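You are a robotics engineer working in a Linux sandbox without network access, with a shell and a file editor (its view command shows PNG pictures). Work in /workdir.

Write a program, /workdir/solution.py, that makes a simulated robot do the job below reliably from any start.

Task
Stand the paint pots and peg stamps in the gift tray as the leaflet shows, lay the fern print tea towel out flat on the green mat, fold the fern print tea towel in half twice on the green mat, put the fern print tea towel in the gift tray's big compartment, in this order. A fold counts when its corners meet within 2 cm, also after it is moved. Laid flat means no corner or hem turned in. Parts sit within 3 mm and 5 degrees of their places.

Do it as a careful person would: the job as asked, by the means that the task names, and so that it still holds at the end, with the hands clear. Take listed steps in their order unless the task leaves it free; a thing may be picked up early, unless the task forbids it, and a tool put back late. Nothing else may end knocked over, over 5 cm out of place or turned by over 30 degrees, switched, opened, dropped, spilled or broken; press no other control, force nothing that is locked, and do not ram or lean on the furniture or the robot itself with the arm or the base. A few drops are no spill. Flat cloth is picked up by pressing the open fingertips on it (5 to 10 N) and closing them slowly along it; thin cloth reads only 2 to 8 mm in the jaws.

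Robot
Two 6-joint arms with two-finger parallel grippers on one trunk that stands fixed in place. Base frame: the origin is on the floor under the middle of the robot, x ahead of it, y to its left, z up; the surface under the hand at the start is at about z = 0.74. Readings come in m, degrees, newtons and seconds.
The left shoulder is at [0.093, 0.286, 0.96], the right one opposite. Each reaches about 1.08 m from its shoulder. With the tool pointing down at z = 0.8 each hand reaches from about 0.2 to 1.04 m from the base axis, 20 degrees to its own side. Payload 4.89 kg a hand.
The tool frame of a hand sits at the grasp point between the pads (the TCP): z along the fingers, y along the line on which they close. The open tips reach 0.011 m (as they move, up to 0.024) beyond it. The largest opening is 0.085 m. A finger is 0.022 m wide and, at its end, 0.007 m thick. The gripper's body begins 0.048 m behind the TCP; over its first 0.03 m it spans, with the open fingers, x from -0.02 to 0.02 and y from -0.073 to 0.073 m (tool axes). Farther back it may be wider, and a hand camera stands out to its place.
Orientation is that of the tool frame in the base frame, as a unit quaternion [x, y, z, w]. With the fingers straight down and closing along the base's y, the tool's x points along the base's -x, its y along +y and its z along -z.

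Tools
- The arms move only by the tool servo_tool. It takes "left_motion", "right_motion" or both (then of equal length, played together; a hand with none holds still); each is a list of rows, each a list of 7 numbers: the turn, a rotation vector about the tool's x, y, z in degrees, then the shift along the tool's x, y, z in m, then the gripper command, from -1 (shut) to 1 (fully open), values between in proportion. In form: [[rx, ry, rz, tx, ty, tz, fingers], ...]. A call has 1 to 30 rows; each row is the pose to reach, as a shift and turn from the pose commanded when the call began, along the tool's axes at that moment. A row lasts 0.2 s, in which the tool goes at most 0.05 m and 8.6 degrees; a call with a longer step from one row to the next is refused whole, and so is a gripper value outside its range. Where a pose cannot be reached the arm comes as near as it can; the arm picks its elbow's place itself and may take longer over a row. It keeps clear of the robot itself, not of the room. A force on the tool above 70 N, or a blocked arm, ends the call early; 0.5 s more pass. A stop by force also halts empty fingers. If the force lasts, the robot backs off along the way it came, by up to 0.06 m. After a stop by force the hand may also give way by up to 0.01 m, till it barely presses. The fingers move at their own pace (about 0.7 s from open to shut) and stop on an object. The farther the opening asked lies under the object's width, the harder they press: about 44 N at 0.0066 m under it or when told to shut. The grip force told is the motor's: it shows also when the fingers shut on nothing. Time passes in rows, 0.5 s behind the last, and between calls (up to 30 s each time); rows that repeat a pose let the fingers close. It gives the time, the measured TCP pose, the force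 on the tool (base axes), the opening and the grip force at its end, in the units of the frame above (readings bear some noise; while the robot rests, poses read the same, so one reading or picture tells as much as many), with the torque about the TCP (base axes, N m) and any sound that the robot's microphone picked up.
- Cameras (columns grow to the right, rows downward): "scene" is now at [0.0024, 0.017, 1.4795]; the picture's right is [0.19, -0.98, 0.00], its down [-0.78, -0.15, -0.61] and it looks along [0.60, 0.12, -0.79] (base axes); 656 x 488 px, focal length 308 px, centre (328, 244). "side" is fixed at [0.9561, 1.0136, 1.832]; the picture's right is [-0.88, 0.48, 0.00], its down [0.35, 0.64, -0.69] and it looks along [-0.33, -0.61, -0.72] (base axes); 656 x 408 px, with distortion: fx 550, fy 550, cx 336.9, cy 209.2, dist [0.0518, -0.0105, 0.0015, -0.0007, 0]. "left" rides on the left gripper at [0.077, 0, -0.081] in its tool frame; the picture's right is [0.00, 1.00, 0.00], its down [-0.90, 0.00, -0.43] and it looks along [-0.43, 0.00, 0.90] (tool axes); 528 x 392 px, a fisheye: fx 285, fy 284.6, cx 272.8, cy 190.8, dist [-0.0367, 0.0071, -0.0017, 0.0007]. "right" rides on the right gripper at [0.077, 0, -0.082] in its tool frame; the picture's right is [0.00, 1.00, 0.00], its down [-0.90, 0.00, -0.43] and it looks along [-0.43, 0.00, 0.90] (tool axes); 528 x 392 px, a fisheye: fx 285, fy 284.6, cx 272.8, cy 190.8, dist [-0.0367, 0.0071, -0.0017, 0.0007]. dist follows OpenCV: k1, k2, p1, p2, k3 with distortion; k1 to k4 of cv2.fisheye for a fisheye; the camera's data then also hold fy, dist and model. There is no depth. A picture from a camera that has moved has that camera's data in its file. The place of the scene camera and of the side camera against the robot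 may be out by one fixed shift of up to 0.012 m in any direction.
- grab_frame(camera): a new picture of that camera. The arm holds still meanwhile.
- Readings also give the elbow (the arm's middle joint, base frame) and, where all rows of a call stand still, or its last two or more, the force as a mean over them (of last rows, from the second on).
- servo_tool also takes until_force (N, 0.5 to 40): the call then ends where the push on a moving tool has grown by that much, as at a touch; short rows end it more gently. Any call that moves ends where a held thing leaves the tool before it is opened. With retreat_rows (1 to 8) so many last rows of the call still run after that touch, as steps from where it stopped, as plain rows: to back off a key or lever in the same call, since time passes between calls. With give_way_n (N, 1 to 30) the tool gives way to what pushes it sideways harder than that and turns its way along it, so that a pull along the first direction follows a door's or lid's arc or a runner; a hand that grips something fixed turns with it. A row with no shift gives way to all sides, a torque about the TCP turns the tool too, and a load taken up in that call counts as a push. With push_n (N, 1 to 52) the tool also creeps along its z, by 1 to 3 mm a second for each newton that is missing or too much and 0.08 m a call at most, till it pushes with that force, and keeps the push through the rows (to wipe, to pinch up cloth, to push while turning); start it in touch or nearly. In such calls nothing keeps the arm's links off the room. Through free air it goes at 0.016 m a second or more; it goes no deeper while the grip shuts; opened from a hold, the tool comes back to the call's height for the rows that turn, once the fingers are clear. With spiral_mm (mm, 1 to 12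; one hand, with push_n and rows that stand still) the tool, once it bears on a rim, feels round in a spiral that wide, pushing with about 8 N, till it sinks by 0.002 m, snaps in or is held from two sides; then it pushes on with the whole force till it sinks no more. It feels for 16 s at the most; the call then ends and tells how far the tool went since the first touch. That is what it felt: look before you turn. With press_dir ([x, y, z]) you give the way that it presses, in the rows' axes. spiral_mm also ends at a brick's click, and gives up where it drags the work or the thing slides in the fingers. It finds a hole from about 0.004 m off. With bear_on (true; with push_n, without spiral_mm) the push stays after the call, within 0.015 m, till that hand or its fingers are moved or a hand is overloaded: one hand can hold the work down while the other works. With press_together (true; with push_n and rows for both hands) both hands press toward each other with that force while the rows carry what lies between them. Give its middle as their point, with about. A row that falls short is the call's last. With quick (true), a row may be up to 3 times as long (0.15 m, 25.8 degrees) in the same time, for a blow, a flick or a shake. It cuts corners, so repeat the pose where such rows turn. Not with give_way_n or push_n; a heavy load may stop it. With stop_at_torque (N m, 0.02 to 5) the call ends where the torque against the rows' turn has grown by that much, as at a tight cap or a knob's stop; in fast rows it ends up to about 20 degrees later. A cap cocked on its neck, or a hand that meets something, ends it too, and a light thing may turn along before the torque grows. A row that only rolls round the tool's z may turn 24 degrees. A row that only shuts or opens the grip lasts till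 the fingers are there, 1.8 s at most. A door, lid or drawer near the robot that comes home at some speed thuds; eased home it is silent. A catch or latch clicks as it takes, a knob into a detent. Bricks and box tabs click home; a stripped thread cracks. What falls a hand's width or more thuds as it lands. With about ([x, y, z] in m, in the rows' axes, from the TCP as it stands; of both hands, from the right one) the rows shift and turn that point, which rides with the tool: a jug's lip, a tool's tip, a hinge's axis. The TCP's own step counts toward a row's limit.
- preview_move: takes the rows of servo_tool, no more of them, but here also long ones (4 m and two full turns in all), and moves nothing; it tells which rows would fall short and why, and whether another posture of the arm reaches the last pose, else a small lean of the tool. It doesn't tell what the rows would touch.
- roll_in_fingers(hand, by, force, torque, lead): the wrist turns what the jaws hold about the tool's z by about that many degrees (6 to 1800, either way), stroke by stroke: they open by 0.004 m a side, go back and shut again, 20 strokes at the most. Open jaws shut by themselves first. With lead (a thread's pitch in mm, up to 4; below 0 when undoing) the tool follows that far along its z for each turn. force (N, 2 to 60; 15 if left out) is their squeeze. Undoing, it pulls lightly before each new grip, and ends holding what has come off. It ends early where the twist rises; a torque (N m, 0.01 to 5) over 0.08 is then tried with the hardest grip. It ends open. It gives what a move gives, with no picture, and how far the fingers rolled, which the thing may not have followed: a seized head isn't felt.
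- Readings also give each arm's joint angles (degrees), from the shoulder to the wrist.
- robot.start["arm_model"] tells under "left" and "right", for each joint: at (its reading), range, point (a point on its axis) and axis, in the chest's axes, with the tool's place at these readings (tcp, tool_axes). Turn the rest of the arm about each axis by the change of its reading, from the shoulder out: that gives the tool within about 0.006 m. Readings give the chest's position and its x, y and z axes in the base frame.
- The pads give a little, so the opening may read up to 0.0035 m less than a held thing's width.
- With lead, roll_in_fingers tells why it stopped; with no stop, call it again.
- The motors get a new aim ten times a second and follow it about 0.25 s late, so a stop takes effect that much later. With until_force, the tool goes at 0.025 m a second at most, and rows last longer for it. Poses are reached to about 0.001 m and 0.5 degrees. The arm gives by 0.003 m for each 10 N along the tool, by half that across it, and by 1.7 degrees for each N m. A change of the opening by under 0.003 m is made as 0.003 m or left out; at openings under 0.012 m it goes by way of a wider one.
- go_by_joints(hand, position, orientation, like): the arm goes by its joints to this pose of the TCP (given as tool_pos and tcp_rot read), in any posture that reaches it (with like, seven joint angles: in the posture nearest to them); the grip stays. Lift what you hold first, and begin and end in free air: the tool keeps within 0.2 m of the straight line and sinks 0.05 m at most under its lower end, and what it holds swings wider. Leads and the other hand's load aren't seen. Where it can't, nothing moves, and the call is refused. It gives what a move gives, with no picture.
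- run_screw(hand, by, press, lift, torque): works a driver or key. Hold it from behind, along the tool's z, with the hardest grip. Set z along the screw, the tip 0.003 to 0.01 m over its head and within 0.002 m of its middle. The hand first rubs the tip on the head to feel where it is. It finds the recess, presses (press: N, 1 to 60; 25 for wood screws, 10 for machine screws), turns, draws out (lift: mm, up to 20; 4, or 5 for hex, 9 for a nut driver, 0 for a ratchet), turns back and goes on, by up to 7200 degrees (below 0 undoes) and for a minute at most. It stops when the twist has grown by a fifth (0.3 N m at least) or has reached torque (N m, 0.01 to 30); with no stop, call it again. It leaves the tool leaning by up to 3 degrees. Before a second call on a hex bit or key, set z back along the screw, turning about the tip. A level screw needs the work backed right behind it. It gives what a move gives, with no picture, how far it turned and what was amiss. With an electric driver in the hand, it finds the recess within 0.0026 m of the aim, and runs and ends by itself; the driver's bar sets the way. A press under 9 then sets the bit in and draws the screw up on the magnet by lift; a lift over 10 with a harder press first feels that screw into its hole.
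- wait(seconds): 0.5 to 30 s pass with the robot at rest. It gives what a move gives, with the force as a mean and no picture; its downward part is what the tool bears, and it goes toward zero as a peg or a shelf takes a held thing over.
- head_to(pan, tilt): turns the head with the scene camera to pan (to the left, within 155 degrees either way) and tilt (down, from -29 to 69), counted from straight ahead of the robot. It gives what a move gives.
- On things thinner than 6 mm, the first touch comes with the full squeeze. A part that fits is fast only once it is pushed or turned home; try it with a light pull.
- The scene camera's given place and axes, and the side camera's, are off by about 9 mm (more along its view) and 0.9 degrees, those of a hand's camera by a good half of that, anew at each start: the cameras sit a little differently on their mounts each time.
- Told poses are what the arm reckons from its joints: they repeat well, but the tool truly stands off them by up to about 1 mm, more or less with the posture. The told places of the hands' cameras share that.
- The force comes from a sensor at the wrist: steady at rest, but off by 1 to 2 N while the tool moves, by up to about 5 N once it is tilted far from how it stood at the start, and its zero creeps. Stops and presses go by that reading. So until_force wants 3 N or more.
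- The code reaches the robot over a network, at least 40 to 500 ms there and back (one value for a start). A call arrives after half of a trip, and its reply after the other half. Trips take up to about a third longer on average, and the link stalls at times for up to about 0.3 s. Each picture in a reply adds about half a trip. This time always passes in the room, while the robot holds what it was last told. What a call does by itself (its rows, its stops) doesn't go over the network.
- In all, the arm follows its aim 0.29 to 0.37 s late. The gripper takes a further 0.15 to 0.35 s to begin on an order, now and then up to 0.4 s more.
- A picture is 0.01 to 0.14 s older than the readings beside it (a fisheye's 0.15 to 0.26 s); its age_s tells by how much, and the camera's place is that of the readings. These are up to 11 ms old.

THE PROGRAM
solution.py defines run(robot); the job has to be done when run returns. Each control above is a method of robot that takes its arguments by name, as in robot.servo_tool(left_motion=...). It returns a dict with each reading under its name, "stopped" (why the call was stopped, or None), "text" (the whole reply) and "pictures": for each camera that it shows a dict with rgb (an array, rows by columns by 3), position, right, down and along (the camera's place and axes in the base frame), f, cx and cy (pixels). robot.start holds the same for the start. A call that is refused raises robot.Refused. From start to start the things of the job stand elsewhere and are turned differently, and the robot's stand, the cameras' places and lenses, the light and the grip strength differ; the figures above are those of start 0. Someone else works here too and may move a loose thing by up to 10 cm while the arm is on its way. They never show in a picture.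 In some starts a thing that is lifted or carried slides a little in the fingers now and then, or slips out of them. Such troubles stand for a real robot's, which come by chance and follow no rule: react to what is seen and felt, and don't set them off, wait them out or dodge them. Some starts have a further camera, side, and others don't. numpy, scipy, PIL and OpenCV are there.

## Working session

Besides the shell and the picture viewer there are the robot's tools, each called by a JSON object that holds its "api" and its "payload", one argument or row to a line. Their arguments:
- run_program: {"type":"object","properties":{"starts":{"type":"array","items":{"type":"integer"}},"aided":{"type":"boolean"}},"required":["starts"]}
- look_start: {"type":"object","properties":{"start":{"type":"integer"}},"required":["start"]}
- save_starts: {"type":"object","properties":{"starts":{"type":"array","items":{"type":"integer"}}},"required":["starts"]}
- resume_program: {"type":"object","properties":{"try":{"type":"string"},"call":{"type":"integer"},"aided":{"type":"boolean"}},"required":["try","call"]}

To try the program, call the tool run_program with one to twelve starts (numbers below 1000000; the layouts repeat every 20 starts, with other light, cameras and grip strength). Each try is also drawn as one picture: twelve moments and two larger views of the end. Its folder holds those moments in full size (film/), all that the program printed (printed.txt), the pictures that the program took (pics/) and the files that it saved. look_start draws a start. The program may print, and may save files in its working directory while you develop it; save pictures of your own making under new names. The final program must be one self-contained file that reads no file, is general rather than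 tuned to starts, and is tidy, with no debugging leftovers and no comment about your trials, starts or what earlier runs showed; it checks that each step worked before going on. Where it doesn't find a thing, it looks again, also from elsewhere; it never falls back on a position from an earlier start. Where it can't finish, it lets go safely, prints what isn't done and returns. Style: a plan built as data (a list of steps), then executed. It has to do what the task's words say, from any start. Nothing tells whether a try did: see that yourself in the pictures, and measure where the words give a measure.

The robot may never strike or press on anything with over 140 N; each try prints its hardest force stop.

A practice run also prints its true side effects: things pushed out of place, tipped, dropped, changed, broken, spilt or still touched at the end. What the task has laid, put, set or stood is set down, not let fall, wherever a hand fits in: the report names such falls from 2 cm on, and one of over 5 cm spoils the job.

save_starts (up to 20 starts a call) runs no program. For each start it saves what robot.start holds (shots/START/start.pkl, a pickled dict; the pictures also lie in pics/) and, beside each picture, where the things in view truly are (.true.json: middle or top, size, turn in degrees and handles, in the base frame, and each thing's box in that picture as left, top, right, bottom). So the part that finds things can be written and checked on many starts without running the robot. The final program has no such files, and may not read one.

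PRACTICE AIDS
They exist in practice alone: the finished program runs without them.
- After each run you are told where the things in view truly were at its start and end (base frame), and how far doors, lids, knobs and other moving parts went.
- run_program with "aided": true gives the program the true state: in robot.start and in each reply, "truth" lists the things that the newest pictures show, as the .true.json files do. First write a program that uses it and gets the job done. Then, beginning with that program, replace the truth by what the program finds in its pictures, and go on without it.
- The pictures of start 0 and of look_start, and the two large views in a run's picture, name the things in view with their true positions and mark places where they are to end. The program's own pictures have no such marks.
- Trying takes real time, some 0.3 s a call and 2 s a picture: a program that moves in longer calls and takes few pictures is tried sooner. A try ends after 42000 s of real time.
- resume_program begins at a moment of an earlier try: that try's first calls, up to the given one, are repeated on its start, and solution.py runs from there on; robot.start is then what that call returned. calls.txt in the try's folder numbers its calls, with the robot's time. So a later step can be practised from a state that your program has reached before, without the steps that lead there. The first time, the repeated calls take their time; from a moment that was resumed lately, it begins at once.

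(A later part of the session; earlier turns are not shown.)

{"api": "run_program", "payload": {
  "starts": [40,41,43,44,46,47,50,53,56,57],
  "aided": true
}}

```text
start 40: the program ran to its end; ended at 1403 s after 756 calls; force stops 0; side effects: gift towel is still touched; picture: runs/065_start40/film.png
truly, at the start (base frame, m): gift tray middle [0.612, 0.49, 0.754], turned -98.0 degrees; teal fabric paint pot middle [0.612, -0.24, 0.771], turned -87.0 degrees; yellow fabric paint pot middle [0.47, -0.307, 0.771], turned 51.0 degrees; pink fabric paint pot middle [0.711, -0.329, 0.771], turned -5.0 degrees; blue fabric paint pot middle [0.679, -0.273, 0.771], turned -115.0 degrees; green peg stamp middle [0.555, -0.323, 0.771], turned 93.0 degrees; red peg stamp middle [0.611, -0.309, 0.771], turned 152.0 degrees; black peg stamp middle [0.55, -0.244, 0.771], turned 173.0 degrees; fern print tea towel middle [0.574, -0.001, 0.761], its own corners [[0.685, 0.059, 0.75], [0.612, -0.033, 0.741], [0.479, -0.048, 0.741], [0.48, 0.116, 0.744]], 24% lying open; green mat top [0.575, 0.07, 0.74], turned -90.0 degrees; gift tray's big compartment top [0.552, 0.498, 0.745], turned -98.0 degrees; small parts board middle [0.584, -0.282, 0.744], turned -87.0 degrees; gift set leaflet middle [0.902, 0.068, 0.873], turned -89.0 degrees
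truly, at the end (base frame, m): gift tray middle [0.612, 0.49, 0.754], turned -98.0 degrees; teal fabric paint pot middle [0.748, 0.562, 0.767], turned -70.0 degrees; yellow fabric paint pot middle [0.739, 0.502, 0.767], turned 94.0 degrees; pink fabric paint pot middle [0.73, 0.442, 0.767], turned 41.0 degrees; blue fabric paint pot middle [0.722, 0.383, 0.767], turned -70.0 degrees; green peg stamp middle [0.684, 0.541, 0.767], turned 95.0 degrees; red peg stamp middle [0.675, 0.481, 0.767], turned -177.0 degrees; black peg stamp middle [0.667, 0.421, 0.767], turned -157.0 degrees; fern print tea towel middle [0.56, 0.203, 0.759], its own corners [[0.553, 0.13, 0.741], [0.575, 0.376, 0.843], [0.581, 0.392, 0.846], [0.599, 0.099, 0.741]], 36% lying open; green mat top [0.575, 0.07, 0.74], turned -90.0 degrees; gift tray's big compartment top [0.552, 0.498, 0.745], turned -98.0 degrees; small parts board middle [0.584, -0.282, 0.744], turned -87.0 degrees; gift set leaflet middle [0.902, 0.068, 0.873], turned -89.0 degrees
the teal pot didn't get there; looking again
the fingers didn't get hold of the towel; looking again
Couldn't fold the towel in half again: the corners of the fold don't meet.
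CRASH RuntimeError: CAPPED
t 1402.7 real 7900

start 41: the program ran to its end; ended at 915 s after 474 calls; force stops 0; side effects: none; picture: runs/065_start41/film.png
truly, at the start (base frame, m): gift tray middle [0.741, 0.354, 0.754], turned -82.0 degrees; teal fabric paint pot middle [0.872, -0.479, 0.771], turned -79.0 degrees; yellow fabric paint pot middle [0.606, -0.507, 0.758], turned 84.0 degrees; pink fabric paint pot middle [0.614, -0.401, 0.758], turned -90.0 degrees; blue fabric paint pot middle [0.802, -0.499, 0.771], turned 179.0 degrees; green peg stamp middle [0.753, -0.48, 0.771], turned 90.0 degrees; red peg stamp middle [0.877, -0.412, 0.771], turned -120.0 degrees; black peg stamp middle [0.776, -0.392, 0.771], turned -137.0 degrees; fern print tea towel middle [0.816, -0.126, 0.76], its own corners [[0.923, -0.08, 0.748], [0.858, -0.169, 0.741], [0.746, -0.212, 0.741], [0.753, 0.009, 0.741]], 24% lying open; green mat top [0.775, -0.08, 0.74], turned -90.0 degrees; gift tray's big compartment top [0.682, 0.346, 0.745], turned -82.0 degrees; small parts board middle [0.785, -0.44, 0.744], turned -90.0 degrees
truly, at the end (base frame, m): gift tray middle [0.741, 0.354, 0.754], turned -82.0 degrees; teal fabric paint pot middle [0.853, 0.46, 0.767], turned -80.0 degrees; yellow fabric paint pot middle [0.861, 0.4, 0.767], turned 137.0 degrees; pink fabric paint pot middle [0.869, 0.341, 0.767], turned -77.0 degrees; blue fabric paint pot middle [0.877, 0.281, 0.767], turned 134.0 degrees; green peg stamp middle [0.797, 0.422, 0.767], turned 90.0 degrees; red peg stamp middle [0.806, 0.362, 0.767], turned -150.0 degrees; black peg stamp middle [0.813, 0.303, 0.767], turned -167.0 degrees; fern print tea towel middle [0.682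, 0.351, 0.749], its own corners [[0.625, 0.245, 0.746], [0.631, 0.243, 0.762], [0.625, 0.242, 0.764], [0.629, 0.237, 0.749]], 24% lying open; green mat top [0.775, -0.08, 0.74], turned -90.0 degrees; gift tray's big compartment top [0.682, 0.346, 0.745], turned -82.0 degrees; small parts board middle [0.785, -0.44, 0.744], turned -90.0 degrees
the fingers didn't get hold of the towel; looking again
The job is done.
t 914.9 real 4004

start 43: the program ran to its end; ended at 994 s after 541 calls; force stops 0; side effects: none; picture: runs/065_start43/film.png
truly, at the start (base frame, m): gift tray middle [0.825, 0.397, 0.754], turned 77.0 degrees; teal fabric paint pot middle [0.816, -0.381, 0.771], turned 148.0 degrees; yellow fabric paint pot middle [0.669, -0.448, 0.771], turned -160.0 degrees; pink fabric paint pot middle [0.606, -0.352, 0.758], turned -85.0 degrees; blue fabric paint pot middle [0.883, -0.424, 0.771], turned -89.0 degrees; green peg stamp middle [0.818, -0.463, 0.771], turned -152.0 degrees; red peg stamp middle [0.882, -0.344, 0.771], turned 131.0 degrees; black peg stamp middle [0.748, -0.386, 0.771], turned -92.0 degrees; fern print tea towel middle [0.816, -0.076, 0.76], its own corners [[0.923, -0.03, 0.748], [0.858, -0.119, 0.741], [0.746, -0.162, 0.741], [0.753, 0.059, 0.741]], 24% lying open; green mat top [0.775, -0.03, 0.74], turned -90.0 degrees; gift tray's big compartment top [0.884, 0.383, 0.745], turned 77.0 degrees
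truly, at the end (base frame, m): gift tray middle [0.825, 0.397, 0.754], turned 77.0 degrees; teal fabric paint pot middle [0.685, 0.337, 0.767], turned 148.0 degrees; yellow fabric paint pot middle [0.698, 0.395, 0.767], turned -130.0 degrees; pink fabric paint pot middle [0.711, 0.454, 0.767], turned -41.0 degrees; blue fabric paint pot middle [0.724, 0.513, 0.767], turned -119.0 degrees; green peg stamp middle [0.749, 0.353, 0.767], turned -153.0 degrees; red peg stamp middle [0.763, 0.412, 0.767], turned 176.0 degrees; black peg stamp middle [0.776, 0.47, 0.767], turned -47.0 degrees; fern print tea towel middle [0.889, 0.386, 0.752], its own corners [[0.81, 0.286, 0.746], [0.81, 0.282, 0.755], [0.8, 0.302, 0.75], [0.807, 0.314, 0.746]], 26% lying open; green mat top [0.775, -0.03, 0.74], turned -90.0 degrees; gift tray's big compartment top [0.884, 0.383, 0.745], turned 77.0 degrees; small parts board middle [0.787, -0.385, 0.744], turned -89.0 degrees
The job is done.
t 993.6 real 4365

start 44: the program ran to its end; ended at 1406 s after 741 calls; force stops 0; side effects: gift towel is still touched; picture: runs/065_start44/film.png
truly, at the start (base frame, m): gift tray middle [0.587, 0.496, 0.754], turned -75.0 degrees; teal fabric paint pot middle [0.572, -0.236, 0.771], turned -7.0 degrees; yellow fabric paint pot middle [0.462, -0.217, 0.771], turned -4.0 degrees; pink fabric paint pot middle [0.615, -0.414, 0.758], turned -3.0 degrees; blue fabric paint pot middle [0.68, -0.33, 0.771], turned -90.0 degrees; green peg stamp middle [0.564, -0.349, 0.771], turned -86.0 degrees; red peg stamp middle [0.68, -0.25, 0.771], turned 130.0 degrees; black peg stamp middle [0.611, -0.308, 0.771], turned -166.0 degrees; fern print tea towel middle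 [0.616, 0.024, 0.76], its own corners [[0.723, 0.07, 0.748], [0.658, -0.019, 0.741], [0.546, -0.062, 0.741], [0.553, 0.159, 0.741]], 24% lying open; green mat top [0.575, 0.07, 0.74], turned -90.0 degrees; gift tray's big compartment top [0.529, 0.48, 0.745], turned -75.0 degrees; small parts board middle [0.585, -0.29, 0.744], turned -90.0 degrees; gift set leaflet middle [0.93, 0.107, 0.873], turned -89.0 degrees
truly, at the end (base frame, m): gift tray middle [0.587, 0.496, 0.754], turned -75.0 degrees; teal fabric paint pot middle [0.683, 0.615, 0.767], turned -7.0 degrees; yellow fabric paint pot middle [0.7, 0.557, 0.767], turned -37.0 degrees; pink fabric paint pot middle [0.714, 0.5, 0.767], turned -24.0 degrees; blue fabric paint pot middle [0.73, 0.441, 0.767], turned -120.0 degrees; green peg stamp middle [0.634, 0.57, 0.767], turned -82.0 degrees; red peg stamp middle [0.649, 0.512, 0.767], turned 85.0 degrees; black peg stamp middle [0.665, 0.454, 0.767], turned 149.0 degrees; fern print tea towel middle [0.512, 0.072, 0.744], its own corners [[0.665, 0.25, 0.74], [0.621, -0.107, 0.741], [0.348, -0.123, 0.756], [0.378, 0.276, 0.743]], 82% lying open; green mat top [0.575, 0.07, 0.74], turned -90.0 degrees; gift tray's big compartment top [0.53, 0.48, 0.745], turned -75.0 degrees; small parts board middle [0.585, -0.29, 0.744], turned -90.0 degrees; gift set leaflet middle [0.93, 0.107, 0.873], turned -89.0 degrees
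the yellow pot didn't get there; looking again
the fingers didn't get hold of the towel; looking again
the fingers didn't get hold of the towel; looking again
the fingers didn't get hold of the towel; looking again
the towel isn't in the fingers; looking again
Couldn't fold the towel in half: the corners of the fold don't meet.
the fingers didn't get hold of the towel; looking again
CRASH RuntimeError: CAPPED
t 1406.2 real 7235

start 46: the program ran to its end; ended at 1402 s after 717 calls; force stops 0; side effects: gift towel is still touched; picture: runs/065_start46/film.png
truly, at the start (base frame, m): gift tray middle [0.829, 0.452, 0.754], turned -99.0 degrees; teal fabric paint pot middle [0.787, -0.298, 0.771], turned -89.0 degrees; yellow fabric paint pot middle [0.723, -0.286, 0.771], turned -81.0 degrees; pink fabric paint pot middle [0.607, -0.312, 0.758], turned 93.0 degrees; blue fabric paint pot middle [0.88, -0.38, 0.771], turned -90.0 degrees; green peg stamp middle [0.817, -0.364, 0.771], turned 75.0 degrees; red peg stamp middle [0.88, -0.3, 0.771], turned 130.0 degrees; black peg stamp middle [0.765, -0.36, 0.771], turned -113.0 degrees; fern print tea towel middle [0.816, -0.026, 0.76], its own corners [[0.923, 0.02, 0.748], [0.858, -0.069, 0.741], [0.746, -0.112, 0.741], [0.753, 0.109, 0.741]], 24% lying open; green mat top [0.775, 0.02, 0.74], turned -90.0 degrees; gift tray's big compartment top [0.77, 0.462, 0.745], turned -99.0 degrees; small parts board middle [0.785, -0.34, 0.744], turned -90.0 degrees
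truly, at the end (base frame, m): gift tray middle [0.829, 0.452, 0.754], turned -99.0 degrees; teal fabric paint pot middle [0.966, 0.521, 0.767], turned -89.0 degrees; yellow fabric paint pot middle [0.956, 0.462, 0.767], turned -171.0 degrees; pink fabric paint pot middle [0.947, 0.403, 0.767], turned 72.0 degrees; blue fabric paint pot middle [0.938, 0.344, 0.767], turned -31.0 degrees; green peg stamp middle [0.903, 0.501, 0.767], turned 80.0 degrees; red peg stamp middle [0.893, 0.442, 0.767], turned -73.0 degrees; black peg stamp middle [0.883, 0.382, 0.767], turned -85.0 degrees; fern print tea towel middle [0.84, 0.03, 0.751], its own corners [[0.891, 0.308, 0.763], [0.724, -0.034, 0.756], [0.88, -0.254, 0.761], [0.704, 0.111, 0.741]], 49% lying open; green mat top [0.775, 0.02, 0.74], turned -90.0 degrees; gift tray's big compartment top [0.77, 0.462, 0.745], turned -99.0 degrees; small parts board middle [0.785, -0.34, 0.744], turned -90.0 degrees; gift set leaflet middle [1.111, -0.015, 0.873], turned -88.0 degrees
the red stamp didn't get there; looking again
the towel isn't in the fingers; looking again
the towel isn't in the fingers; looking again
the towel isn't in the fingers; looking again
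CRASH RuntimeError: CAPPED
t 1402.4 real 7960

start 47: the program ran to its end; ended at 1401 s after 734 calls; force stops 0; side effects: gift towel is still touched; picture: runs/065_start47/film.png
truly, at the start (base frame, m): gift tray middle [0.734, 0.566, 0.754], turned 127.0 degrees; teal fabric paint pot middle [0.715, -0.302, 0.771], turned -99.0 degrees; yellow fabric paint pot middle [0.58, -0.334, 0.771], turned -135.0 degrees; pink fabric paint pot middle [0.577, -0.232, 0.771], turned -84.0 degrees; blue fabric paint pot middle [0.761, -0.367, 0.771], turned 17.0 degrees; green peg stamp middle [0.657, -0.354, 0.771], turned -16.0 degrees; red peg stamp middle [0.761, -0.235, 0.771], turned -138.0 degrees; black peg stamp middle [0.656, -0.263, 0.771], turned 1.0 degrees; fern print tea towel middle [0.668, 0.006, 0.758], its own corners [[0.771, 0.07, 0.753], [0.707, -0.028, 0.741], [0.635, -0.099, 0.741], [0.66, 0.118, 0.765]], 26% lying open; green mat top [0.675, 0.07, 0.74], turned -90.0 degrees; gift tray's big compartment top [0.782, 0.601, 0.745], turned 127.0 degrees; small parts board middle [0.685, -0.29, 0.744], turned -90.0 degrees
truly, at the end (base frame, m): gift tray middle [0.734, 0.566, 0.754], turned 127.0 degrees; teal fabric paint pot middle [0.689, 0.421, 0.767], turned -103.0 degrees; yellow fabric paint pot middle [0.653, 0.468, 0.767], turned -134.0 degrees; pink fabric paint pot middle [0.616, 0.516, 0.767], turned -99.0 degrees; blue fabric paint pot middle [0.581, 0.564, 0.767], turned 2.0 degrees; green peg stamp middle [0.719, 0.48, 0.767], turned -15.0 degrees; red peg stamp middle [0.683, 0.528, 0.767], turned -135.0 degrees; black peg stamp middle [0.648, 0.576, 0.767], turned 1.0 degrees; fern print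 tea towel middle [0.685, 0.166, 0.761], its own corners [[0.665, 0.083, 0.744], [0.67, 0.376, 0.834], [0.704, 0.194, 0.752], [0.632, -0.002, 0.741]], 40% lying open; green mat top [0.675, 0.07, 0.74], turned -90.0 degrees; gift tray's big compartment top [0.783, 0.602, 0.745], turned 127.0 degrees; small parts board middle [0.685, -0.29, 0.744], turned -90.0 degrees; gift set leaflet middle [1.024, 0.077, 0.873], turned -95.0 degrees
the yellow pot didn't get there; looking again
the towel isn't in the fingers; looking again
the towel isn't in the fingers; looking again
the fingers didn't get hold of the towel; looking again
Couldn't fold the towel in half: the corners of the fold don't meet.
the towel isn't in the fingers; looking again
the towel isn't in the fingers; looking again
CRASH RuntimeError: CAPPED
t 1400.5 real 8158

start 50: the program ran to its end; ended at 1401 s after 657 calls; force stops 0; side effects: gift towel is still touched; picture: runs/065_start50/film.png
truly, at the start (base frame, m): gift tray middle [0.739, 0.5, 0.754], turned 75.0 degrees; teal fabric paint pot middle [0.663, -0.291, 0.771], turned -103.0 degrees; yellow fabric paint pot middle [0.514, -0.197, 0.758], turned -167.0 degrees; pink fabric paint pot middle [0.456, -0.307, 0.758], turned 104.0 degrees; blue fabric paint pot middle [0.722, -0.367, 0.771], turned -60.0 degrees; green peg stamp middle [0.61, -0.352, 0.771], turned 98.0 degrees; red peg stamp middle [0.729, -0.295, 0.771], turned -90.0 degrees; black peg stamp middle [0.6, -0.272, 0.771], turned 178.0 degrees; fern print tea towel middle [0.666, 0.024, 0.76], its own corners [[0.773, 0.07, 0.748], [0.708, -0.019, 0.741], [0.596, -0.062, 0.741], [0.603, 0.159, 0.741]], 24% lying open; green mat top [0.625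, 0.07, 0.74], turned -90.0 degrees; gift tray's big compartment top [0.797, 0.485, 0.745], turned 75.0 degrees; small parts board middle [0.637, -0.308, 0.744], turned -82.0 degrees
truly, at the end (base frame, m): gift tray middle [0.739, 0.5, 0.754], turned 75.0 degrees; teal fabric paint pot middle [0.596, 0.446, 0.767], turned -103.0 degrees; yellow fabric paint pot middle [0.61, 0.504, 0.767], turned -22.0 degrees; pink fabric paint pot middle [0.626, 0.562, 0.767], turned 141.0 degrees; blue fabric paint pot middle [0.643, 0.62, 0.767], turned -49.0 degrees; green peg stamp middle [0.661, 0.459, 0.767], turned 99.0 degrees; red peg stamp middle [0.677, 0.517, 0.767], turned -53.0 degrees; black peg stamp middle [0.691, 0.575, 0.767], turned -138.0 degrees; fern print tea towel middle [0.64, 0.06, 1.085], its own corners [[0.601, -0.126, 1.207], [0.685, 0.187, 0.965], [0.599, 0.27, 1.201], [0.667, -0.051, 0.955]], 20% lying open; green mat top [0.625, 0.07, 0.74], turned -90.0 degrees; gift tray's big compartment top [0.797, 0.485, 0.745], turned 75.0 degrees
the blue pot didn't get there; looking again
the towel isn't in the fingers; looking again
the towel isn't in the fingers; looking again
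the fingers didn't get hold of the towel; looking again
the fingers didn't get hold of the towel; looking again
the towel isn't in the fingers; looking again
CRASH RuntimeError: CAPPED
t 1400.7 real 8850

start 53: the program ran to its end; ended at 1402 s after 733 calls; force stops 0; side effects: none; picture: runs/065_start53/film.png
truly, at the start (base frame, m): gift tray middle [0.581, 0.391, 0.754], turned -178.0 degrees; teal fabric paint pot middle [0.615, -0.35, 0.771], turned -90.0 degrees; yellow fabric paint pot middle [0.467, -0.427, 0.771], turned -171.0 degrees; pink fabric paint pot middle [0.409, -0.327, 0.758], turned 93.0 degrees; blue fabric paint pot middle [0.634, -0.424, 0.771], turned -102.0 degrees; green peg stamp middle [0.553, -0.43, 0.771], turned 90.0 degrees; red peg stamp middle [0.68, -0.35, 0.771], turned 130.0 degrees; black peg stamp middle [0.553, -0.35, 0.771], turned 170.0 degrees; fern print tea towel middle [0.616, -0.076, 0.76], its own corners [[0.723, -0.03, 0.748], [0.658, -0.119, 0.741], [0.546, -0.162, 0.741], [0.553, 0.059, 0.741]], 24% lying open; green mat top [0.575, -0.03, 0.74], turned -90.0 degrees; gift tray's big compartment top [0.579, 0.451, 0.745], turned -178.0 degrees; small parts board middle [0.585, -0.39, 0.744], turned -90.0 degrees
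truly, at the end (base frame, m): gift tray middle [0.581, 0.391, 0.754], turned -178.0 degrees; teal fabric paint pot middle [0.676, 0.271, 0.767], turned -90.0 degrees; yellow fabric paint pot middle [0.615, 0.269, 0.767], turned -170.0 degrees; pink fabric paint pot middle [0.555, 0.267, 0.767], turned 84.0 degrees; blue fabric paint pot middle [0.495, 0.265, 0.767], turned -101.0 degrees; green peg stamp middle [0.644, 0.33, 0.767], turned 90.0 degrees; red peg stamp middle [0.582, 0.327, 0.767], turned 134.0 degrees; black peg stamp middle [0.524, 0.326, 0.767], turned -150.0 degrees; fern print tea towel middle [0.611, -0.105, 0.761], its own corners [[0.689, -0.172, 0.748], [0.553, -0.185, 0.752], [0.581, -0.165, 0.762], [0.568, -0.057, 0.741]], 16% lying open; green mat top [0.575, -0.03, 0.74], turned -90.0 degrees; gift tray's big compartment top [0.579, 0.451, 0.745], turned -178.0 degrees; small parts board middle [0.585, -0.39, 0.744], turned -90.0 degrees
the black stamp didn't get there; looking again
the black stamp didn't get there; looking again
the fingers didn't get hold of the towel; looking again
the towel isn't in the fingers; looking again
the fingers didn't get hold of the towel; looking again
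the fingers didn't get hold of the towel; looking again
the fingers didn't get hold of the towel; looking again
Couldn't lay the towel out flat on the mat: the towel doesn't lie flat.
CRASH RuntimeError: CAPPED
t 1401.9 real 7773

start 56: the program ran to its end; ended at 1401 s after 615 calls; force stops 0; side effects: gift towel is still touched; picture: runs/065_start56/film.png
truly, at the start (base frame, m): gift tray middle [0.744, 0.445, 0.754], turned 140.0 degrees; teal fabric paint pot middle [0.715, -0.35, 0.771], turned -90.0 degrees; yellow fabric paint pot middle [0.624, -0.426, 0.771], turned -98.0 degrees; pink fabric paint pot middle [0.509, -0.315, 0.758], turned 94.0 degrees; blue fabric paint pot middle [0.753, -0.445, 0.771], turned -170.0 degrees; green peg stamp middle [0.693, -0.436, 0.771], turned 154.0 degrees; red peg stamp middle [0.78, -0.35, 0.771], turned 130.0 degrees; black peg stamp middle [0.654, -0.334, 0.771], turned 167.0 degrees; fern print tea towel middle [0.716, -0.076, 0.76], its own corners [[0.823, -0.03, 0.748], [0.758, -0.119, 0.741], [0.646, -0.162, 0.741], [0.653, 0.059, 0.741]], 24% lying open; green mat top [0.675, -0.03, 0.74], turned -90.0 degrees; gift tray's big compartment top [0.783, 0.491, 0.745], turned 140.0 degrees; small parts board middle [0.685, -0.39, 0.744], turned -90.0 degrees
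truly, at the end (base frame, m): gift tray middle [0.744, 0.445, 0.754], turned 140.0 degrees; teal fabric paint pot middle [0.735, 0.293, 0.767], turned -90.0 degrees; yellow fabric paint pot middle [0.688, 0.331, 0.767], turned -98.0 degrees; pink fabric paint pot middle [0.642, 0.369, 0.767], turned 105.0 degrees; blue fabric paint pot middle [0.597, 0.408, 0.767], turned -170.0 degrees; green peg stamp middle [0.75, 0.358, 0.767], turned 139.0 degrees; red peg stamp middle [0.704, 0.396, 0.767], turned 116.0 degrees; black peg stamp middle [0.658, 0.434, 0.767], turned 152.0 degrees; fern print tea towel middle [0.888, -0.026, 0.926], its own corners [[0.855, -0.217, 1.033], [0.857, 0.146, 1.02], [0.889, 0.188, 0.794], [0.882, -0.239, 0.806]], 19% lying open; green mat top [0.675, -0.03, 0.74], turned -90.0 degrees; gift tray's big compartment top [0.783, 0.491, 0.745], turned 140.0 degrees; gift set leaflet middle [0.993, -0.071, 0.873], turned -94.0 degrees; small parts board middle [0.685, -0.39, 0.744], turned -90.0 degrees
the towel isn't in the fingers; looking again
CRASH RuntimeError: CAPPED
t 1400.5 real 7172

start 57: the program ran to its end; ended at 1402 s after 695 calls; force stops 0; side effects: gift towel is still touched; picture: runs/065_start57/film.png
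truly, at the start (base frame, m): gift tray middle [0.775, 0.519, 0.754], turned 102.0 degrees; teal fabric paint pot middle [0.765, -0.25, 0.771], turned -90.0 degrees; yellow fabric paint pot middle [0.563, -0.394, 0.758], turned -59.0 degrees; pink fabric paint pot middle [0.617, -0.161, 0.758], turned -4.0 degrees; blue fabric paint pot middle [0.799, -0.335, 0.771], turned -15.0 degrees; green peg stamp middle [0.736, -0.312, 0.771], turned -105.0 degrees; red peg stamp middle [0.7, -0.365, 0.771], turned 138.0 degrees; black peg stamp middle [0.703, -0.25, 0.771], turned 170.0 degrees; fern print tea towel middle [0.703, 0.005, 0.756], its own corners [[0.803, 0.092, 0.741], [0.76, -0.022, 0.741], [0.616, -0.08, 0.741], [0.645, 0.094, 0.753]], 31% lying open; green mat top [0.725, 0.07, 0.74], turned -90.0 degrees; gift tray's big compartment top [0.833, 0.531, 0.745], turned 102.0 degrees; small parts board middle [0.735, -0.29, 0.744], turned -90.0 degrees
truly, at the end (base frame, m): gift tray middle [0.775, 0.52, 0.754], turned 102.0 degrees; teal fabric paint pot middle [0.671, 0.408, 0.767], turned -90.0 degrees; yellow fabric paint pot middle [0.66, 0.466, 0.767], turned -127.0 degrees; pink fabric paint pot middle [0.646, 0.525, 0.767], turned -53.0 degrees; blue fabric paint pot middle [0.636, 0.583, 0.767], turned -59.0 degrees; green peg stamp middle [0.725, 0.449, 0.767], turned -102.0 degrees; red peg stamp middle [0.713, 0.507, 0.767], turned 93.0 degrees; black peg stamp middle [0.7, 0.565, 0.767], turned 126.0 degrees; fern print tea towel middle [0.707, 0.073, 1.067], its own corners [[0.716, -0.134, 0.915], [0.677, 0.275, 0.954], [0.74, 0.274, 1.205], [0.725, -0.144, 1.194]], 15% lying open; green mat top [0.725, 0.07, 0.74], turned -90.0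 degrees; gift tray's big compartment top [0.834, 0.532, 0.745], turned 102.0 degrees
the teal pot didn't get there; looking again
the yellow pot didn't get there; looking again
the pink pot didn't get there; looking again
the blue pot didn't get there; looking again
the green stamp didn't get there; looking again
the red stamp didn't get there; looking again
the black stamp didn't get there; looking again
Couldn't fold the towel in half: the corners of the fold don't meet.
the towel isn't where it was; looking again
CRASH RuntimeError: CAPPED
t 1402.2 real 6594
```

```bash
cd /workdir; cat dev/fs.py; for s in 40 41 43 44 46 47 50 53 56 57; do echo "== $s"; grep "STEP lay\|STEP fold\|STEP put\|FAILED\|FOLD\|STOWED" runs/065_start$s/log.txt | cut -c1-230; done
```

```text
# very short log of a full run
import re,sys
for d in sys.argv[1:]:
    out=[]; line=d.split('/')[-1]+':'; pecks=0
    for l in open(d+'/log.txt'):
        c=re.match(r'\[ *([\d.]+) (c\d+)\] *(.*)',l)
        if not c:
            if 'Error' in l and 'raise' not in l: line+=' '+l.strip()
            continue
        tm,n,t=c.groups()
        m=re.match(r'(o\d\d) area ([\d.]+)',t)
        if m:
            s=re.search(r'open ([\d.]+).*sides \[(.*)\]',t); line+=f' |{n} {m[1]} {m[2][1:] if m[2][0]=="0" else m[2]}'+(' ('+s[2].replace(',','')+')' if s and float(m[2])>.85 else '')
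        elif t.startswith('STEP stand'): line+=' '+t.split()[3][:2]
        elif t.startswith('STEP lay'): out.append(line+f' t{float(tm):.0f}'); line='  '
        elif t.startswith('STEP fold the towel in half') and 'again' not in t: out.append(line); line='  '
        elif t.startswith('STEP take'): line+=f' END t{float(tm):.0f}'
        elif t.startswith('search ('): line+='?'
        elif t.startswith('turn_over ('): line+='^'
        elif t.startswith('torque') and abs(eval(re.search(r'\] (\[[^]]*,[^]]*\])',t)[1])[2])>3.5: line+='.'
        elif t.startswith('is_seated ->') and 'False' in t: line+='x'
        elif re.match(r'seating -> \(.*, [12]',t): line+='/'
        elif 'TROUBLE' in t and not t.startswith(('hang','lay_by','trail','lay_out','insert','review')): line+='!'+t.split('TROUBLE')[1][:28].replace(' the ',' ')
        elif t.startswith('FOUND'): line+=' found'+t.split()[1]
        elif t.startswith('PARTS'):
            P=eval(t[6:]); line+=f' max{max(p[0] for p in P)}mm/{max(p[1] for p in P)}deg/{max(p[2] for p in P)}z'
        elif t.startswith('pinch'):
            m=re.match(r'pinch (\w).* w ([\d.]+) took \d+ ?(\w?) ?(\[.*\])?',t); line+=f" {m[1].upper()}{float(m[2])*1000:.0f}{m[3]}"
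        elif t.startswith('stretch'): line+=' s'+t.split()[3][2:]
        elif re.match(r'lay_by_\w+ \(',t): line+=' '+t.split('_')[2][:4]
        elif t.startswith('lay_flat ('): line+=' LAY'
        elif t.startswith('lay_out ('): line+='>' if t.startswith('lay_out (1') else '<'
        elif t.startswith('hang ('): line+=' hang'
        elif t.startswith('shift None'): line+=' !shift'
        elif t.startswith('CHECK'): line+=' !'+('slip' if 'left the' in t else 'empty' if "isn't in" in t else 'stop')
        elif t.startswith('put_down'): line+=' put'
        elif t.startswith('flat? True'): line+=' FLAT'
        elif t.startswith('FOLD'):
            m=re.findall(r'[a-d]{2} (\d+)',t); line+=' F['+' '.join(x for x in m if int(x)<120)+']'+('' if t.endswith('True') else 'REJ')
        elif t.startswith('CLASP'): line+=' clasp'+t[6:].replace(' ','')
        elif t.startswith('STOWED'):
            m=re.findall(r'[a-d]{2} (\d+)',t); line+=' STOW['+' '.join(m)+']'+t.split()[1]
        elif t.startswith('FAILED'): line+=' FAILED'+t[6:36]
    print('\n'.join(out+[line]))
== 40
[ 395.1 c221] STEP lay the towel out flat on the mat
[1257.6 c681] STEP fold the towel in half
[1319.3 c714] FOLD ab 427 cd 431 bc 19 da 12 ac 433 bd 425 [145.4 150.9 429.4 434.9] [15.5  2.8  8.3  3.2] a(752,63,7) b(325,59,1) c(319,76,6) d(750,73,1) True
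[1319.3 c714] STEP fold the towel in half again
[1360.3 c733] FOLD ab 27 cd 36 bc 24 da 12 ac 47 bd 18 [152.4 184.5 197.9 231.3] [ 0.7  8.   7.1 13.8] a(678,35,6) b(669,60,6) c(676,82,1) d(679,46,1) False
[1360.3 c733] FAILED the corners of the fold don't meet
[1368.3 c740] STEP lay the towel out flat on the mat
== 41
[ 459.7 c242] STEP lay the towel out flat on the mat
[ 732.5 c388] STEP fold the towel in half
[ 794.9 c421] FOLD ab 428 cd 434 bc 6 da 24 ac 432 bd 430 [138.1 143.3 424.7 430. ] [6.8 1.5 1.4 4.5] a(522,125,-17) b(950,131,1) c(954,135,1) d(520,136,4) True
[ 794.9 c421] STEP fold the towel in half again
[ 847.2 c440] FOLD ab 29 cd 12 bc 6 da 22 ac 32 bd 11 [141.6 143.1 217.2 217.5] [4.  4.5 4.4 4.8] a(813,117,21) b(809,137,1) c(813,142,1) d(817,133,7) True
[ 863.2 c450] STEP put the towel in the big compartment
[ 913.2 c473] STOWED True ab 17 cd 16 bc 6 da 9 ac 18 bd 14 (array([-117.6,  -73. ]), array([108.5,  66.6])) top 0.775
== 43
[ 486.3 c276] STEP lay the towel out flat on the mat
[ 823.5 c456] STEP fold the towel in half
[ 885.4 c489] FOLD ab 430 cd 428 bc 9 da 9 ac 428 bd 430 [145.3 149.1 433.1 434.6] [0.4 2.5 8.1 3.8] a(525,154,-2) b(955,150,1) c(953,141,3) d(525,146,-5) True
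[ 885.4 c489] STEP fold the towel in half again
[ 931.9 c509] FOLD ab 12 cd 16 bc 11 da 9 ac 13 bd 19 [152.2 156.1 218.7 221.7] [4.1 6.6 6.3 6.5] a(816,151,12) b(819,156,1) c(819,145,1) d(810,145,14) True
[ 943.7 c517] STEP put the towel in the big compartment
[ 991.6 c540] STOWED True ab 10 cd 14 bc 23 da 28 ac 19 bd 33 (array([-118.6,  -86.6]), array([119. ,  68.6])) top 0.769
== 44
[ 426.1 c222] STEP lay the towel out flat on the mat
[1014.0 c538] STEP fold the towel in half
[1078.7 c571] FOLD ab 429 cd 398 bc 29 da 51 ac 448 bd 379 [132.8 170.4 406.9 457.1] [ 2.1 15.3 23.8  3.3] a(762,64,1) b(333,73,3) c(315,69,-20) d(712,72,1) False
[1078.7 c571] FAILED the corners of the fold don't meet
[1087.1 c578] STEP lay the towel out flat on the mat
== 46
[ 464.2 c247] STEP lay the towel out flat on the mat
== 47
[ 421.8 c228] STEP lay the towel out flat on the mat
[ 849.1 c450] STEP fold the towel in half
[ 913.1 c483] FOLD ab 430 cd 433 bc 9 da 5 ac 435 bd 428 [135.6 154.1 434.3 437.6] [7.6 3.6 6.2 5.4] a(422,68,-9) b(852,73,1) c(857,79,5) d(424,73,-8) False
[ 913.1 c483] FAILED the corners of the fold don't meet
[ 921.4 c490] STEP lay the towel out flat on the mat
== 50
[ 539.3 c251] STEP lay the towel out flat on the mat
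== 53
[ 495.0 c276] STEP lay the towel out flat on the mat
[1375.8 c721] FAILED the towel doesn't lie flat
[1394.2 c729] STEP lay the towel out flat on the mat
== 56
[ 485.7 c218] STEP lay the towel out flat on the mat
== 57
[ 606.0 c308] STEP lay the towel out flat on the mat
[1003.6 c497] STEP fold the towel in half
[1074.9 c530] FOLD ab 433 cd 432 bc 26 da 10 ac 441 bd 425 [138.6 158.7 426.2 449.4] [2.3 6.  5.7 7.3] a(916,110,5) b(483,129,1) c(475,106,-7) d(907,107,1) False
[1074.9 c530] FAILED the corners of the fold don't meet
[1084.9 c537] STEP lay the towel out flat on the mat
```

```bash
cd /workdir && python dev/fs.py runs/065_start* | cut -c1-1500
```

```text
065_start40: te?! teal pot didn't get the? ye pi bl gr rex bl found7 max1mm/0deg/-1z t395
   |c228 o01 .23 L3d hang |c243 o02 .32 R3b diag s402> |c268 o03 .64 L3a hem  s401< |c294 o04 .87 (410 190 435 290) R3c L2d LAY s349> |c323 o05 1.00 (424 280 429 292) R2c L3d LAY s346> |c352 o06 1.00 (426 282 433 292) R3c L3d LAY s346> |c381 o07 1.01 (426 281 430 292) R3c L3d LAY s347> |c410 o08 1.00 (427 281 434 293) R3c L2d LAY s347> |c439 o09 1.01 (427 282 430 291) L3a hang |c454 o10 .31 R3c diag s483> |c479 o11 .47 L2d hem  s367< |c505 o12 .47 L40d |c521 o13 .47 L3a hang |c536 o14 .33 R5c diag s464> |c561 o15 .42 L2d hem  s329< |c587 o16 .63 L3a hang |c602 o17 .40 R3c diag s504> |c626 o18 .56 L3d hem  s370< |c652 o19 .96 (427 282 408 291) R2b L3a LAY s361> |c681 o20 .98 (422 288 428 293) FLAT
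   L3d R4c s403 |c714 o21 .50 F[19 12] clasp[2,4] |c733 o22 .28 F[27 36 24 12 47 18]REJ FAILED the corners of the fold don't put |c740 o23 .28 t1368
   |c746 o24 .28 L3d hang RuntimeError: CAPPED
065_start41: te? ye?^ pi^ bl gr re. bl found7 max2mm/0deg/-1z t460
   |c249 o01 .24 L4d hang |c264 o02 .31 R3b diag s392> |c289 o03 .45 L3c hem  s224< |c314 o04 .71 R2d hem  s359< |c340 o05 .96 (433 286 401 292) R40a L41b |c359 o06 .95 (412 286 418 288) R3a L3b LAY s347> |c388 o07 1.00 (433 293 431 292) FLAT
   L3b R4d s409 |c421 o08 .47 F[6 24] clasp[5,11] |c440 o09 .24 F[29 12 6 22 32 11] found7 max2mm/0deg/-1zx clasp[4] STOW[17 16 6 9 18 14]True END t913
065_start43: te? ye pi^ bl. gr...... rex bl? found7 max1mm/0deg/-1zx t486
   |c283 o01 .24 L4d hang |c298 o02 .37 R3b diag s391> |c323 o03 .42 L3c hem  s230< |c348 o04 .65 R3a hem  s504> |c372 o05 .51 L2b hem  s364< |c398 o06 .87 (398 254 434 254) R2d L2c LAY s381> |c427 o07 .90 (433 261 419 250) L2b R2a LAY s346< |c456 o08 .99 (431 286 432 288) FLAT
   L3c R2d s409 |c489 o09 .50 F[9 9] clasp[5,4] |c509 o10 .26 F[12 16 11 9 13 19] found6 max1mm/0deg/-1zx clasp[12] STOW[10 14 23 28 19 33]True END t992
065_start44: te? ye! yellow pot didn't get t? pi^ bl gr re bl found7 max1mm/0deg/-1z t426
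   |c229 o01 .24 L4d hang |c244 o02 .33 R3b diag s403> |c269 o03 .53 L3a hem  s300< |c295 o04 .41 L3d hang |c310 o05 .24 R3b diag s344> |c335 o06 .91 (424 191 396 256) |c344 o07 .92 (424 193 394 256) L40a R40b |c363 o08 .92 (424 193 397 261) L3a R3b LAY s346< |c392 o09 1.00 (430 286 420 285) L40a R40b |c411 o10 .98 (410 276 424 286) L2a R3b LAY s345< |c440 o11 .99 (430 273 424 281) L40a R40b |c459 o12 .99 (414 276 425 283) L19a R18b LAY !empty! towel isn't in fing |c480 o13 .99 (414 282 424 283) L3a R3b LAY s346< |c509 o14 .99 (428 272 424 281) R3c L2d LAY s355> |c538 o15 .99 (431 285 422 290) FLAT
   L3a R4b s408 |c571 o16 .50 F[29 51]REJ FAILED the corners of the fold don't put |c578 o17 .50 t1087
   |c584 o18 .50 R40a |c601 o19 .50 L2d hang |c616 o20 .30 R4c diag s469> |c641 o21 .59 L3d hem  s381< |c667 o22 .65 L3a hang |c682 o23 .34 R3c diag s498> |c707 o24 .47 L2d hem  s366< |c733 o25 .87 (427 272 399 290) RuntimeError: CAPPED
065_start46: te? ye pi?^ bl gr re! red stamp didn't get th?^ bl found5 max1mm/0deg/-1z t464
   |c254 o01 .24 L11d hang |c269 o02 .38 R2b diag !empty hang |c291 o03 .36 R2b diag s446> |c316 o04 .59 L3a hem  !empty hang |c338 o05 .36 R8c diag s468> |c363 o06 .48 L7d hem  s338< |c389 o07 .43 L4a hang !slip |c406 o08 .20 R8b hang |c422 o09 .41 L2d diag s433> |c447 o10 .56 R3c hem  s371< |c473 o11 .95 (428 269 410 270) L3d R3c LAY s346< |c502 o12 .98 (428 272 416 271) L2d R2c LAY s360< |c531 o13 .97 (429 274 415 271) L3d R3c LAY s354< |c560 o14 .94 (429 275 421 248) L4d R3c LAY s346< |c589 o15 .99 (428 275 421 260) L3d R3c LAY s347< |c618 o16 .99 (428 275 422 261) R3c hang |c634 o17 .39 L3a diag s488> |c659 o18 .46 R2b hem  s370< |c685 o19 .48 R3c hang |c701 o20 .34 L4a diag s487> RuntimeError: CAPPED
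065_start47: te? ye! yellow pot didn't get t? pi bl gr re. blx found7 max2mm/0deg/-1z t422
   |c234 o01 .26 L4d hang |c249 o02 .35 R3b diag !empty hang |c271 o03 .39 R4b diag s381> |c296 o04 .62 L3a hem  s399< |c322 o05 .60 L2d hang !slip |c338 o06 .19 R10a hang |c354 o07 .34 L2c diag s440> |c379 o08 .54 R40d |c395 o09 .54 R3d hem  s347< |c421 o10 .96 (424 273 419 284) R2a L3b LAY s362> |c450 o11 .99 (428 283 436 289) FLAT
   L3b R4d s411 |c483 o12 .49 F[9 5]REJ FAILED the corners of the fold don't put |c490 o13 .49 t921
   |c496 o14 .49 L4b hang |c511 o15 .35 R3a diag s471> |c536 o16 .51 L2b hem  s399< |c562 o17 .64 L3c hang |c577 o18 .35 R3a diag s497> |c602 o19 .54 L3b hem  s363< |c628 o20 .93 (402 286 420 270) R2d L3c LAY s348> |c657 o21 .94 (427 288 414 260) L3b R3a LAY s362< |c686 o22 .97 (431 289 426 271) L10b R2a LAY !empty! towel isn't in fing hang |c710 o23 .41 R2d diag !empty hang |c730 o24 .41 RuntimeError: CAPPED RuntimeError: CAPPED
065_start50: te? ye^ pi?^ bl! blue pot didn't get the? grx re bl found7 max2mm/0deg/-1zx t539
   |c258 o01 .24 L4d hang |c273 o02 .32 R2b diag s433> |c298 o03 .59 L2a hem  !empty hang |c318 o04 .45 R2c diag s495> |c343 o05 .51 L2d hem  !empty hang |c362 o06 .32 L4a diag s464> |c387 o07 .53 R40b |c403 o08 .52 R2d hang |c421 o09 .28 L3c diag s387> |c446 o10 .28 R4a hem  s426> |c471 o11 .59 L3c hem  s483> |c496 o12 .47 R40d |c512 o13 .47 R2b hem  !empty hang |c532 o14 .28 R6a diag s494> |c557 o15 .41 L2b hem  s350< |c583 o16 .38 L2b hang |c598 o17 .24 R3a diag s400> |c623 o18 .45 L2c hem  s433> |c648 o19 .31 R2a hem  RuntimeError: CAPPED
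065_start53: te? ye pi^ bl gr re. bl?! black stamp didn't get ?! black stamp didn't get ?^ found7 max1mm/0deg/-1z t495
   |c282 o01 .24 L4d hang |c297 o02 .38 R40b |c313 o03 .38 R2b diag !empty hang |c332 o04 .40 R40b put |c353 o05 .16 L4c hang |c368 o06 .20 R4b diag s207 hang |c391 o07 .54 L2d diag s452> |c416 o08 .53 R2c hem  s370< |c442 o09 .95 (426 259 423 293) R3b L2a LAY s367> |c471 o10 .99 (416 284 434 293) L40d R40c |c490 o11 .98 (426 283 399 292) L2d R2c LAY s346< |c519 o12 1.00 (425 278 434 293) L3d R2c LAY s363< |c548 o13 .99 (425 278 427 293) L2d R2c LAY s348< |c577 o14 .99 (426 276 426 294) L2d R2c LAY s361< |c606 o15 1.00 (425 283 430 293) L2d hang |c621 o16 .51 R40b |c637 o17 .51 R2b diag s493> |c662 o18 .54 L3a hem  s358< |c688 o19 .42 L3a hang |c703 o20 .36 R8c diag s471> FAILED the towel doesn't lie flat put t1394
   RuntimeError: CAPPED
065_start56: te? ye pi^ bl gr re bl found7 max2mm/0deg/-1z t486
   |c224 o01 .24 L5d hang |c239 o02 .36 R2b diag !empty hang |c261 o03 .36 R3b diag s371> |c286 o04 .50 L3c hem  s249< |c311 o05 .66 R3a hem  s505> |c335 o06 .55 L3b hem  s371< |c361 o07 .97 (417 279 413 276) L3b R3a LAY s347< |c390 o08 1.00 (432 285 413 275) L2b R3a LAY s346< |c419 o09 1.00 (434 287 413 274) L2b R3a LAY s346< |c448 o10 1.00 (433 288 414 276) L3b R3a LAY s346< |c477 o11 1.01 (433 289 414 277) L3b R3a LAY s346< |c506 o12 1.00 (434 287 415 274) L3c hang |c521 o13 .39 R3a diag s504> |c545 o14 .53 L2b hem  s376< |c571 o15 .84 R2d L3c LAY s356> |c600 o16 .96 (433 285 429 250) L2b R2a LAY s345< RuntimeError: CAPPED
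065_start57: te?! teal pot didn't get the? ye! yellow pot didn't get t?^ pi! pink pot didn't get the?^ bl! blue pot didn't get the? gr! green stamp didn't get ?. re! red stamp didn't get th? bl! black stamp didn't get ?. found7 max2mm/0deg/-1z t606
   |c314 o01 .31 R2c hang |c330 o02 .34 L3a diag s397> |c355 o03 .60 R2b hem  s364< |c381 o04 .70 L3a R2b LAY s366< |c410 o05 .94 (428 294 435 253) R2c L2d LAY s356> |c439 o06 .97 (433 291 422 248) L2a R2b LAY s352< |c468 o07 .98 (420 296 433 278) R2c L2d LAY s347> |c497 o08 1.00 (432 291 429 287) FLAT
   L3a R3c s414 |c530 o09 .51 F[26 10]REJ FAILED the corners of the fold don't put |c537 o10 .51 t1085
   |c543 o11 .47 !shift L40b |c553 o12 .48 L2d hang |c568 o13 .28 R3c diag s483> |c593 o14 .53 L2d hem  s377< |c619 o15 .55 R3c hang |c635 o16 .36 L2a diag s486> |c660 o17 .51 R2d hem  s219< |c685 o18 .82 L3c hem  RuntimeError: CAPPED
```

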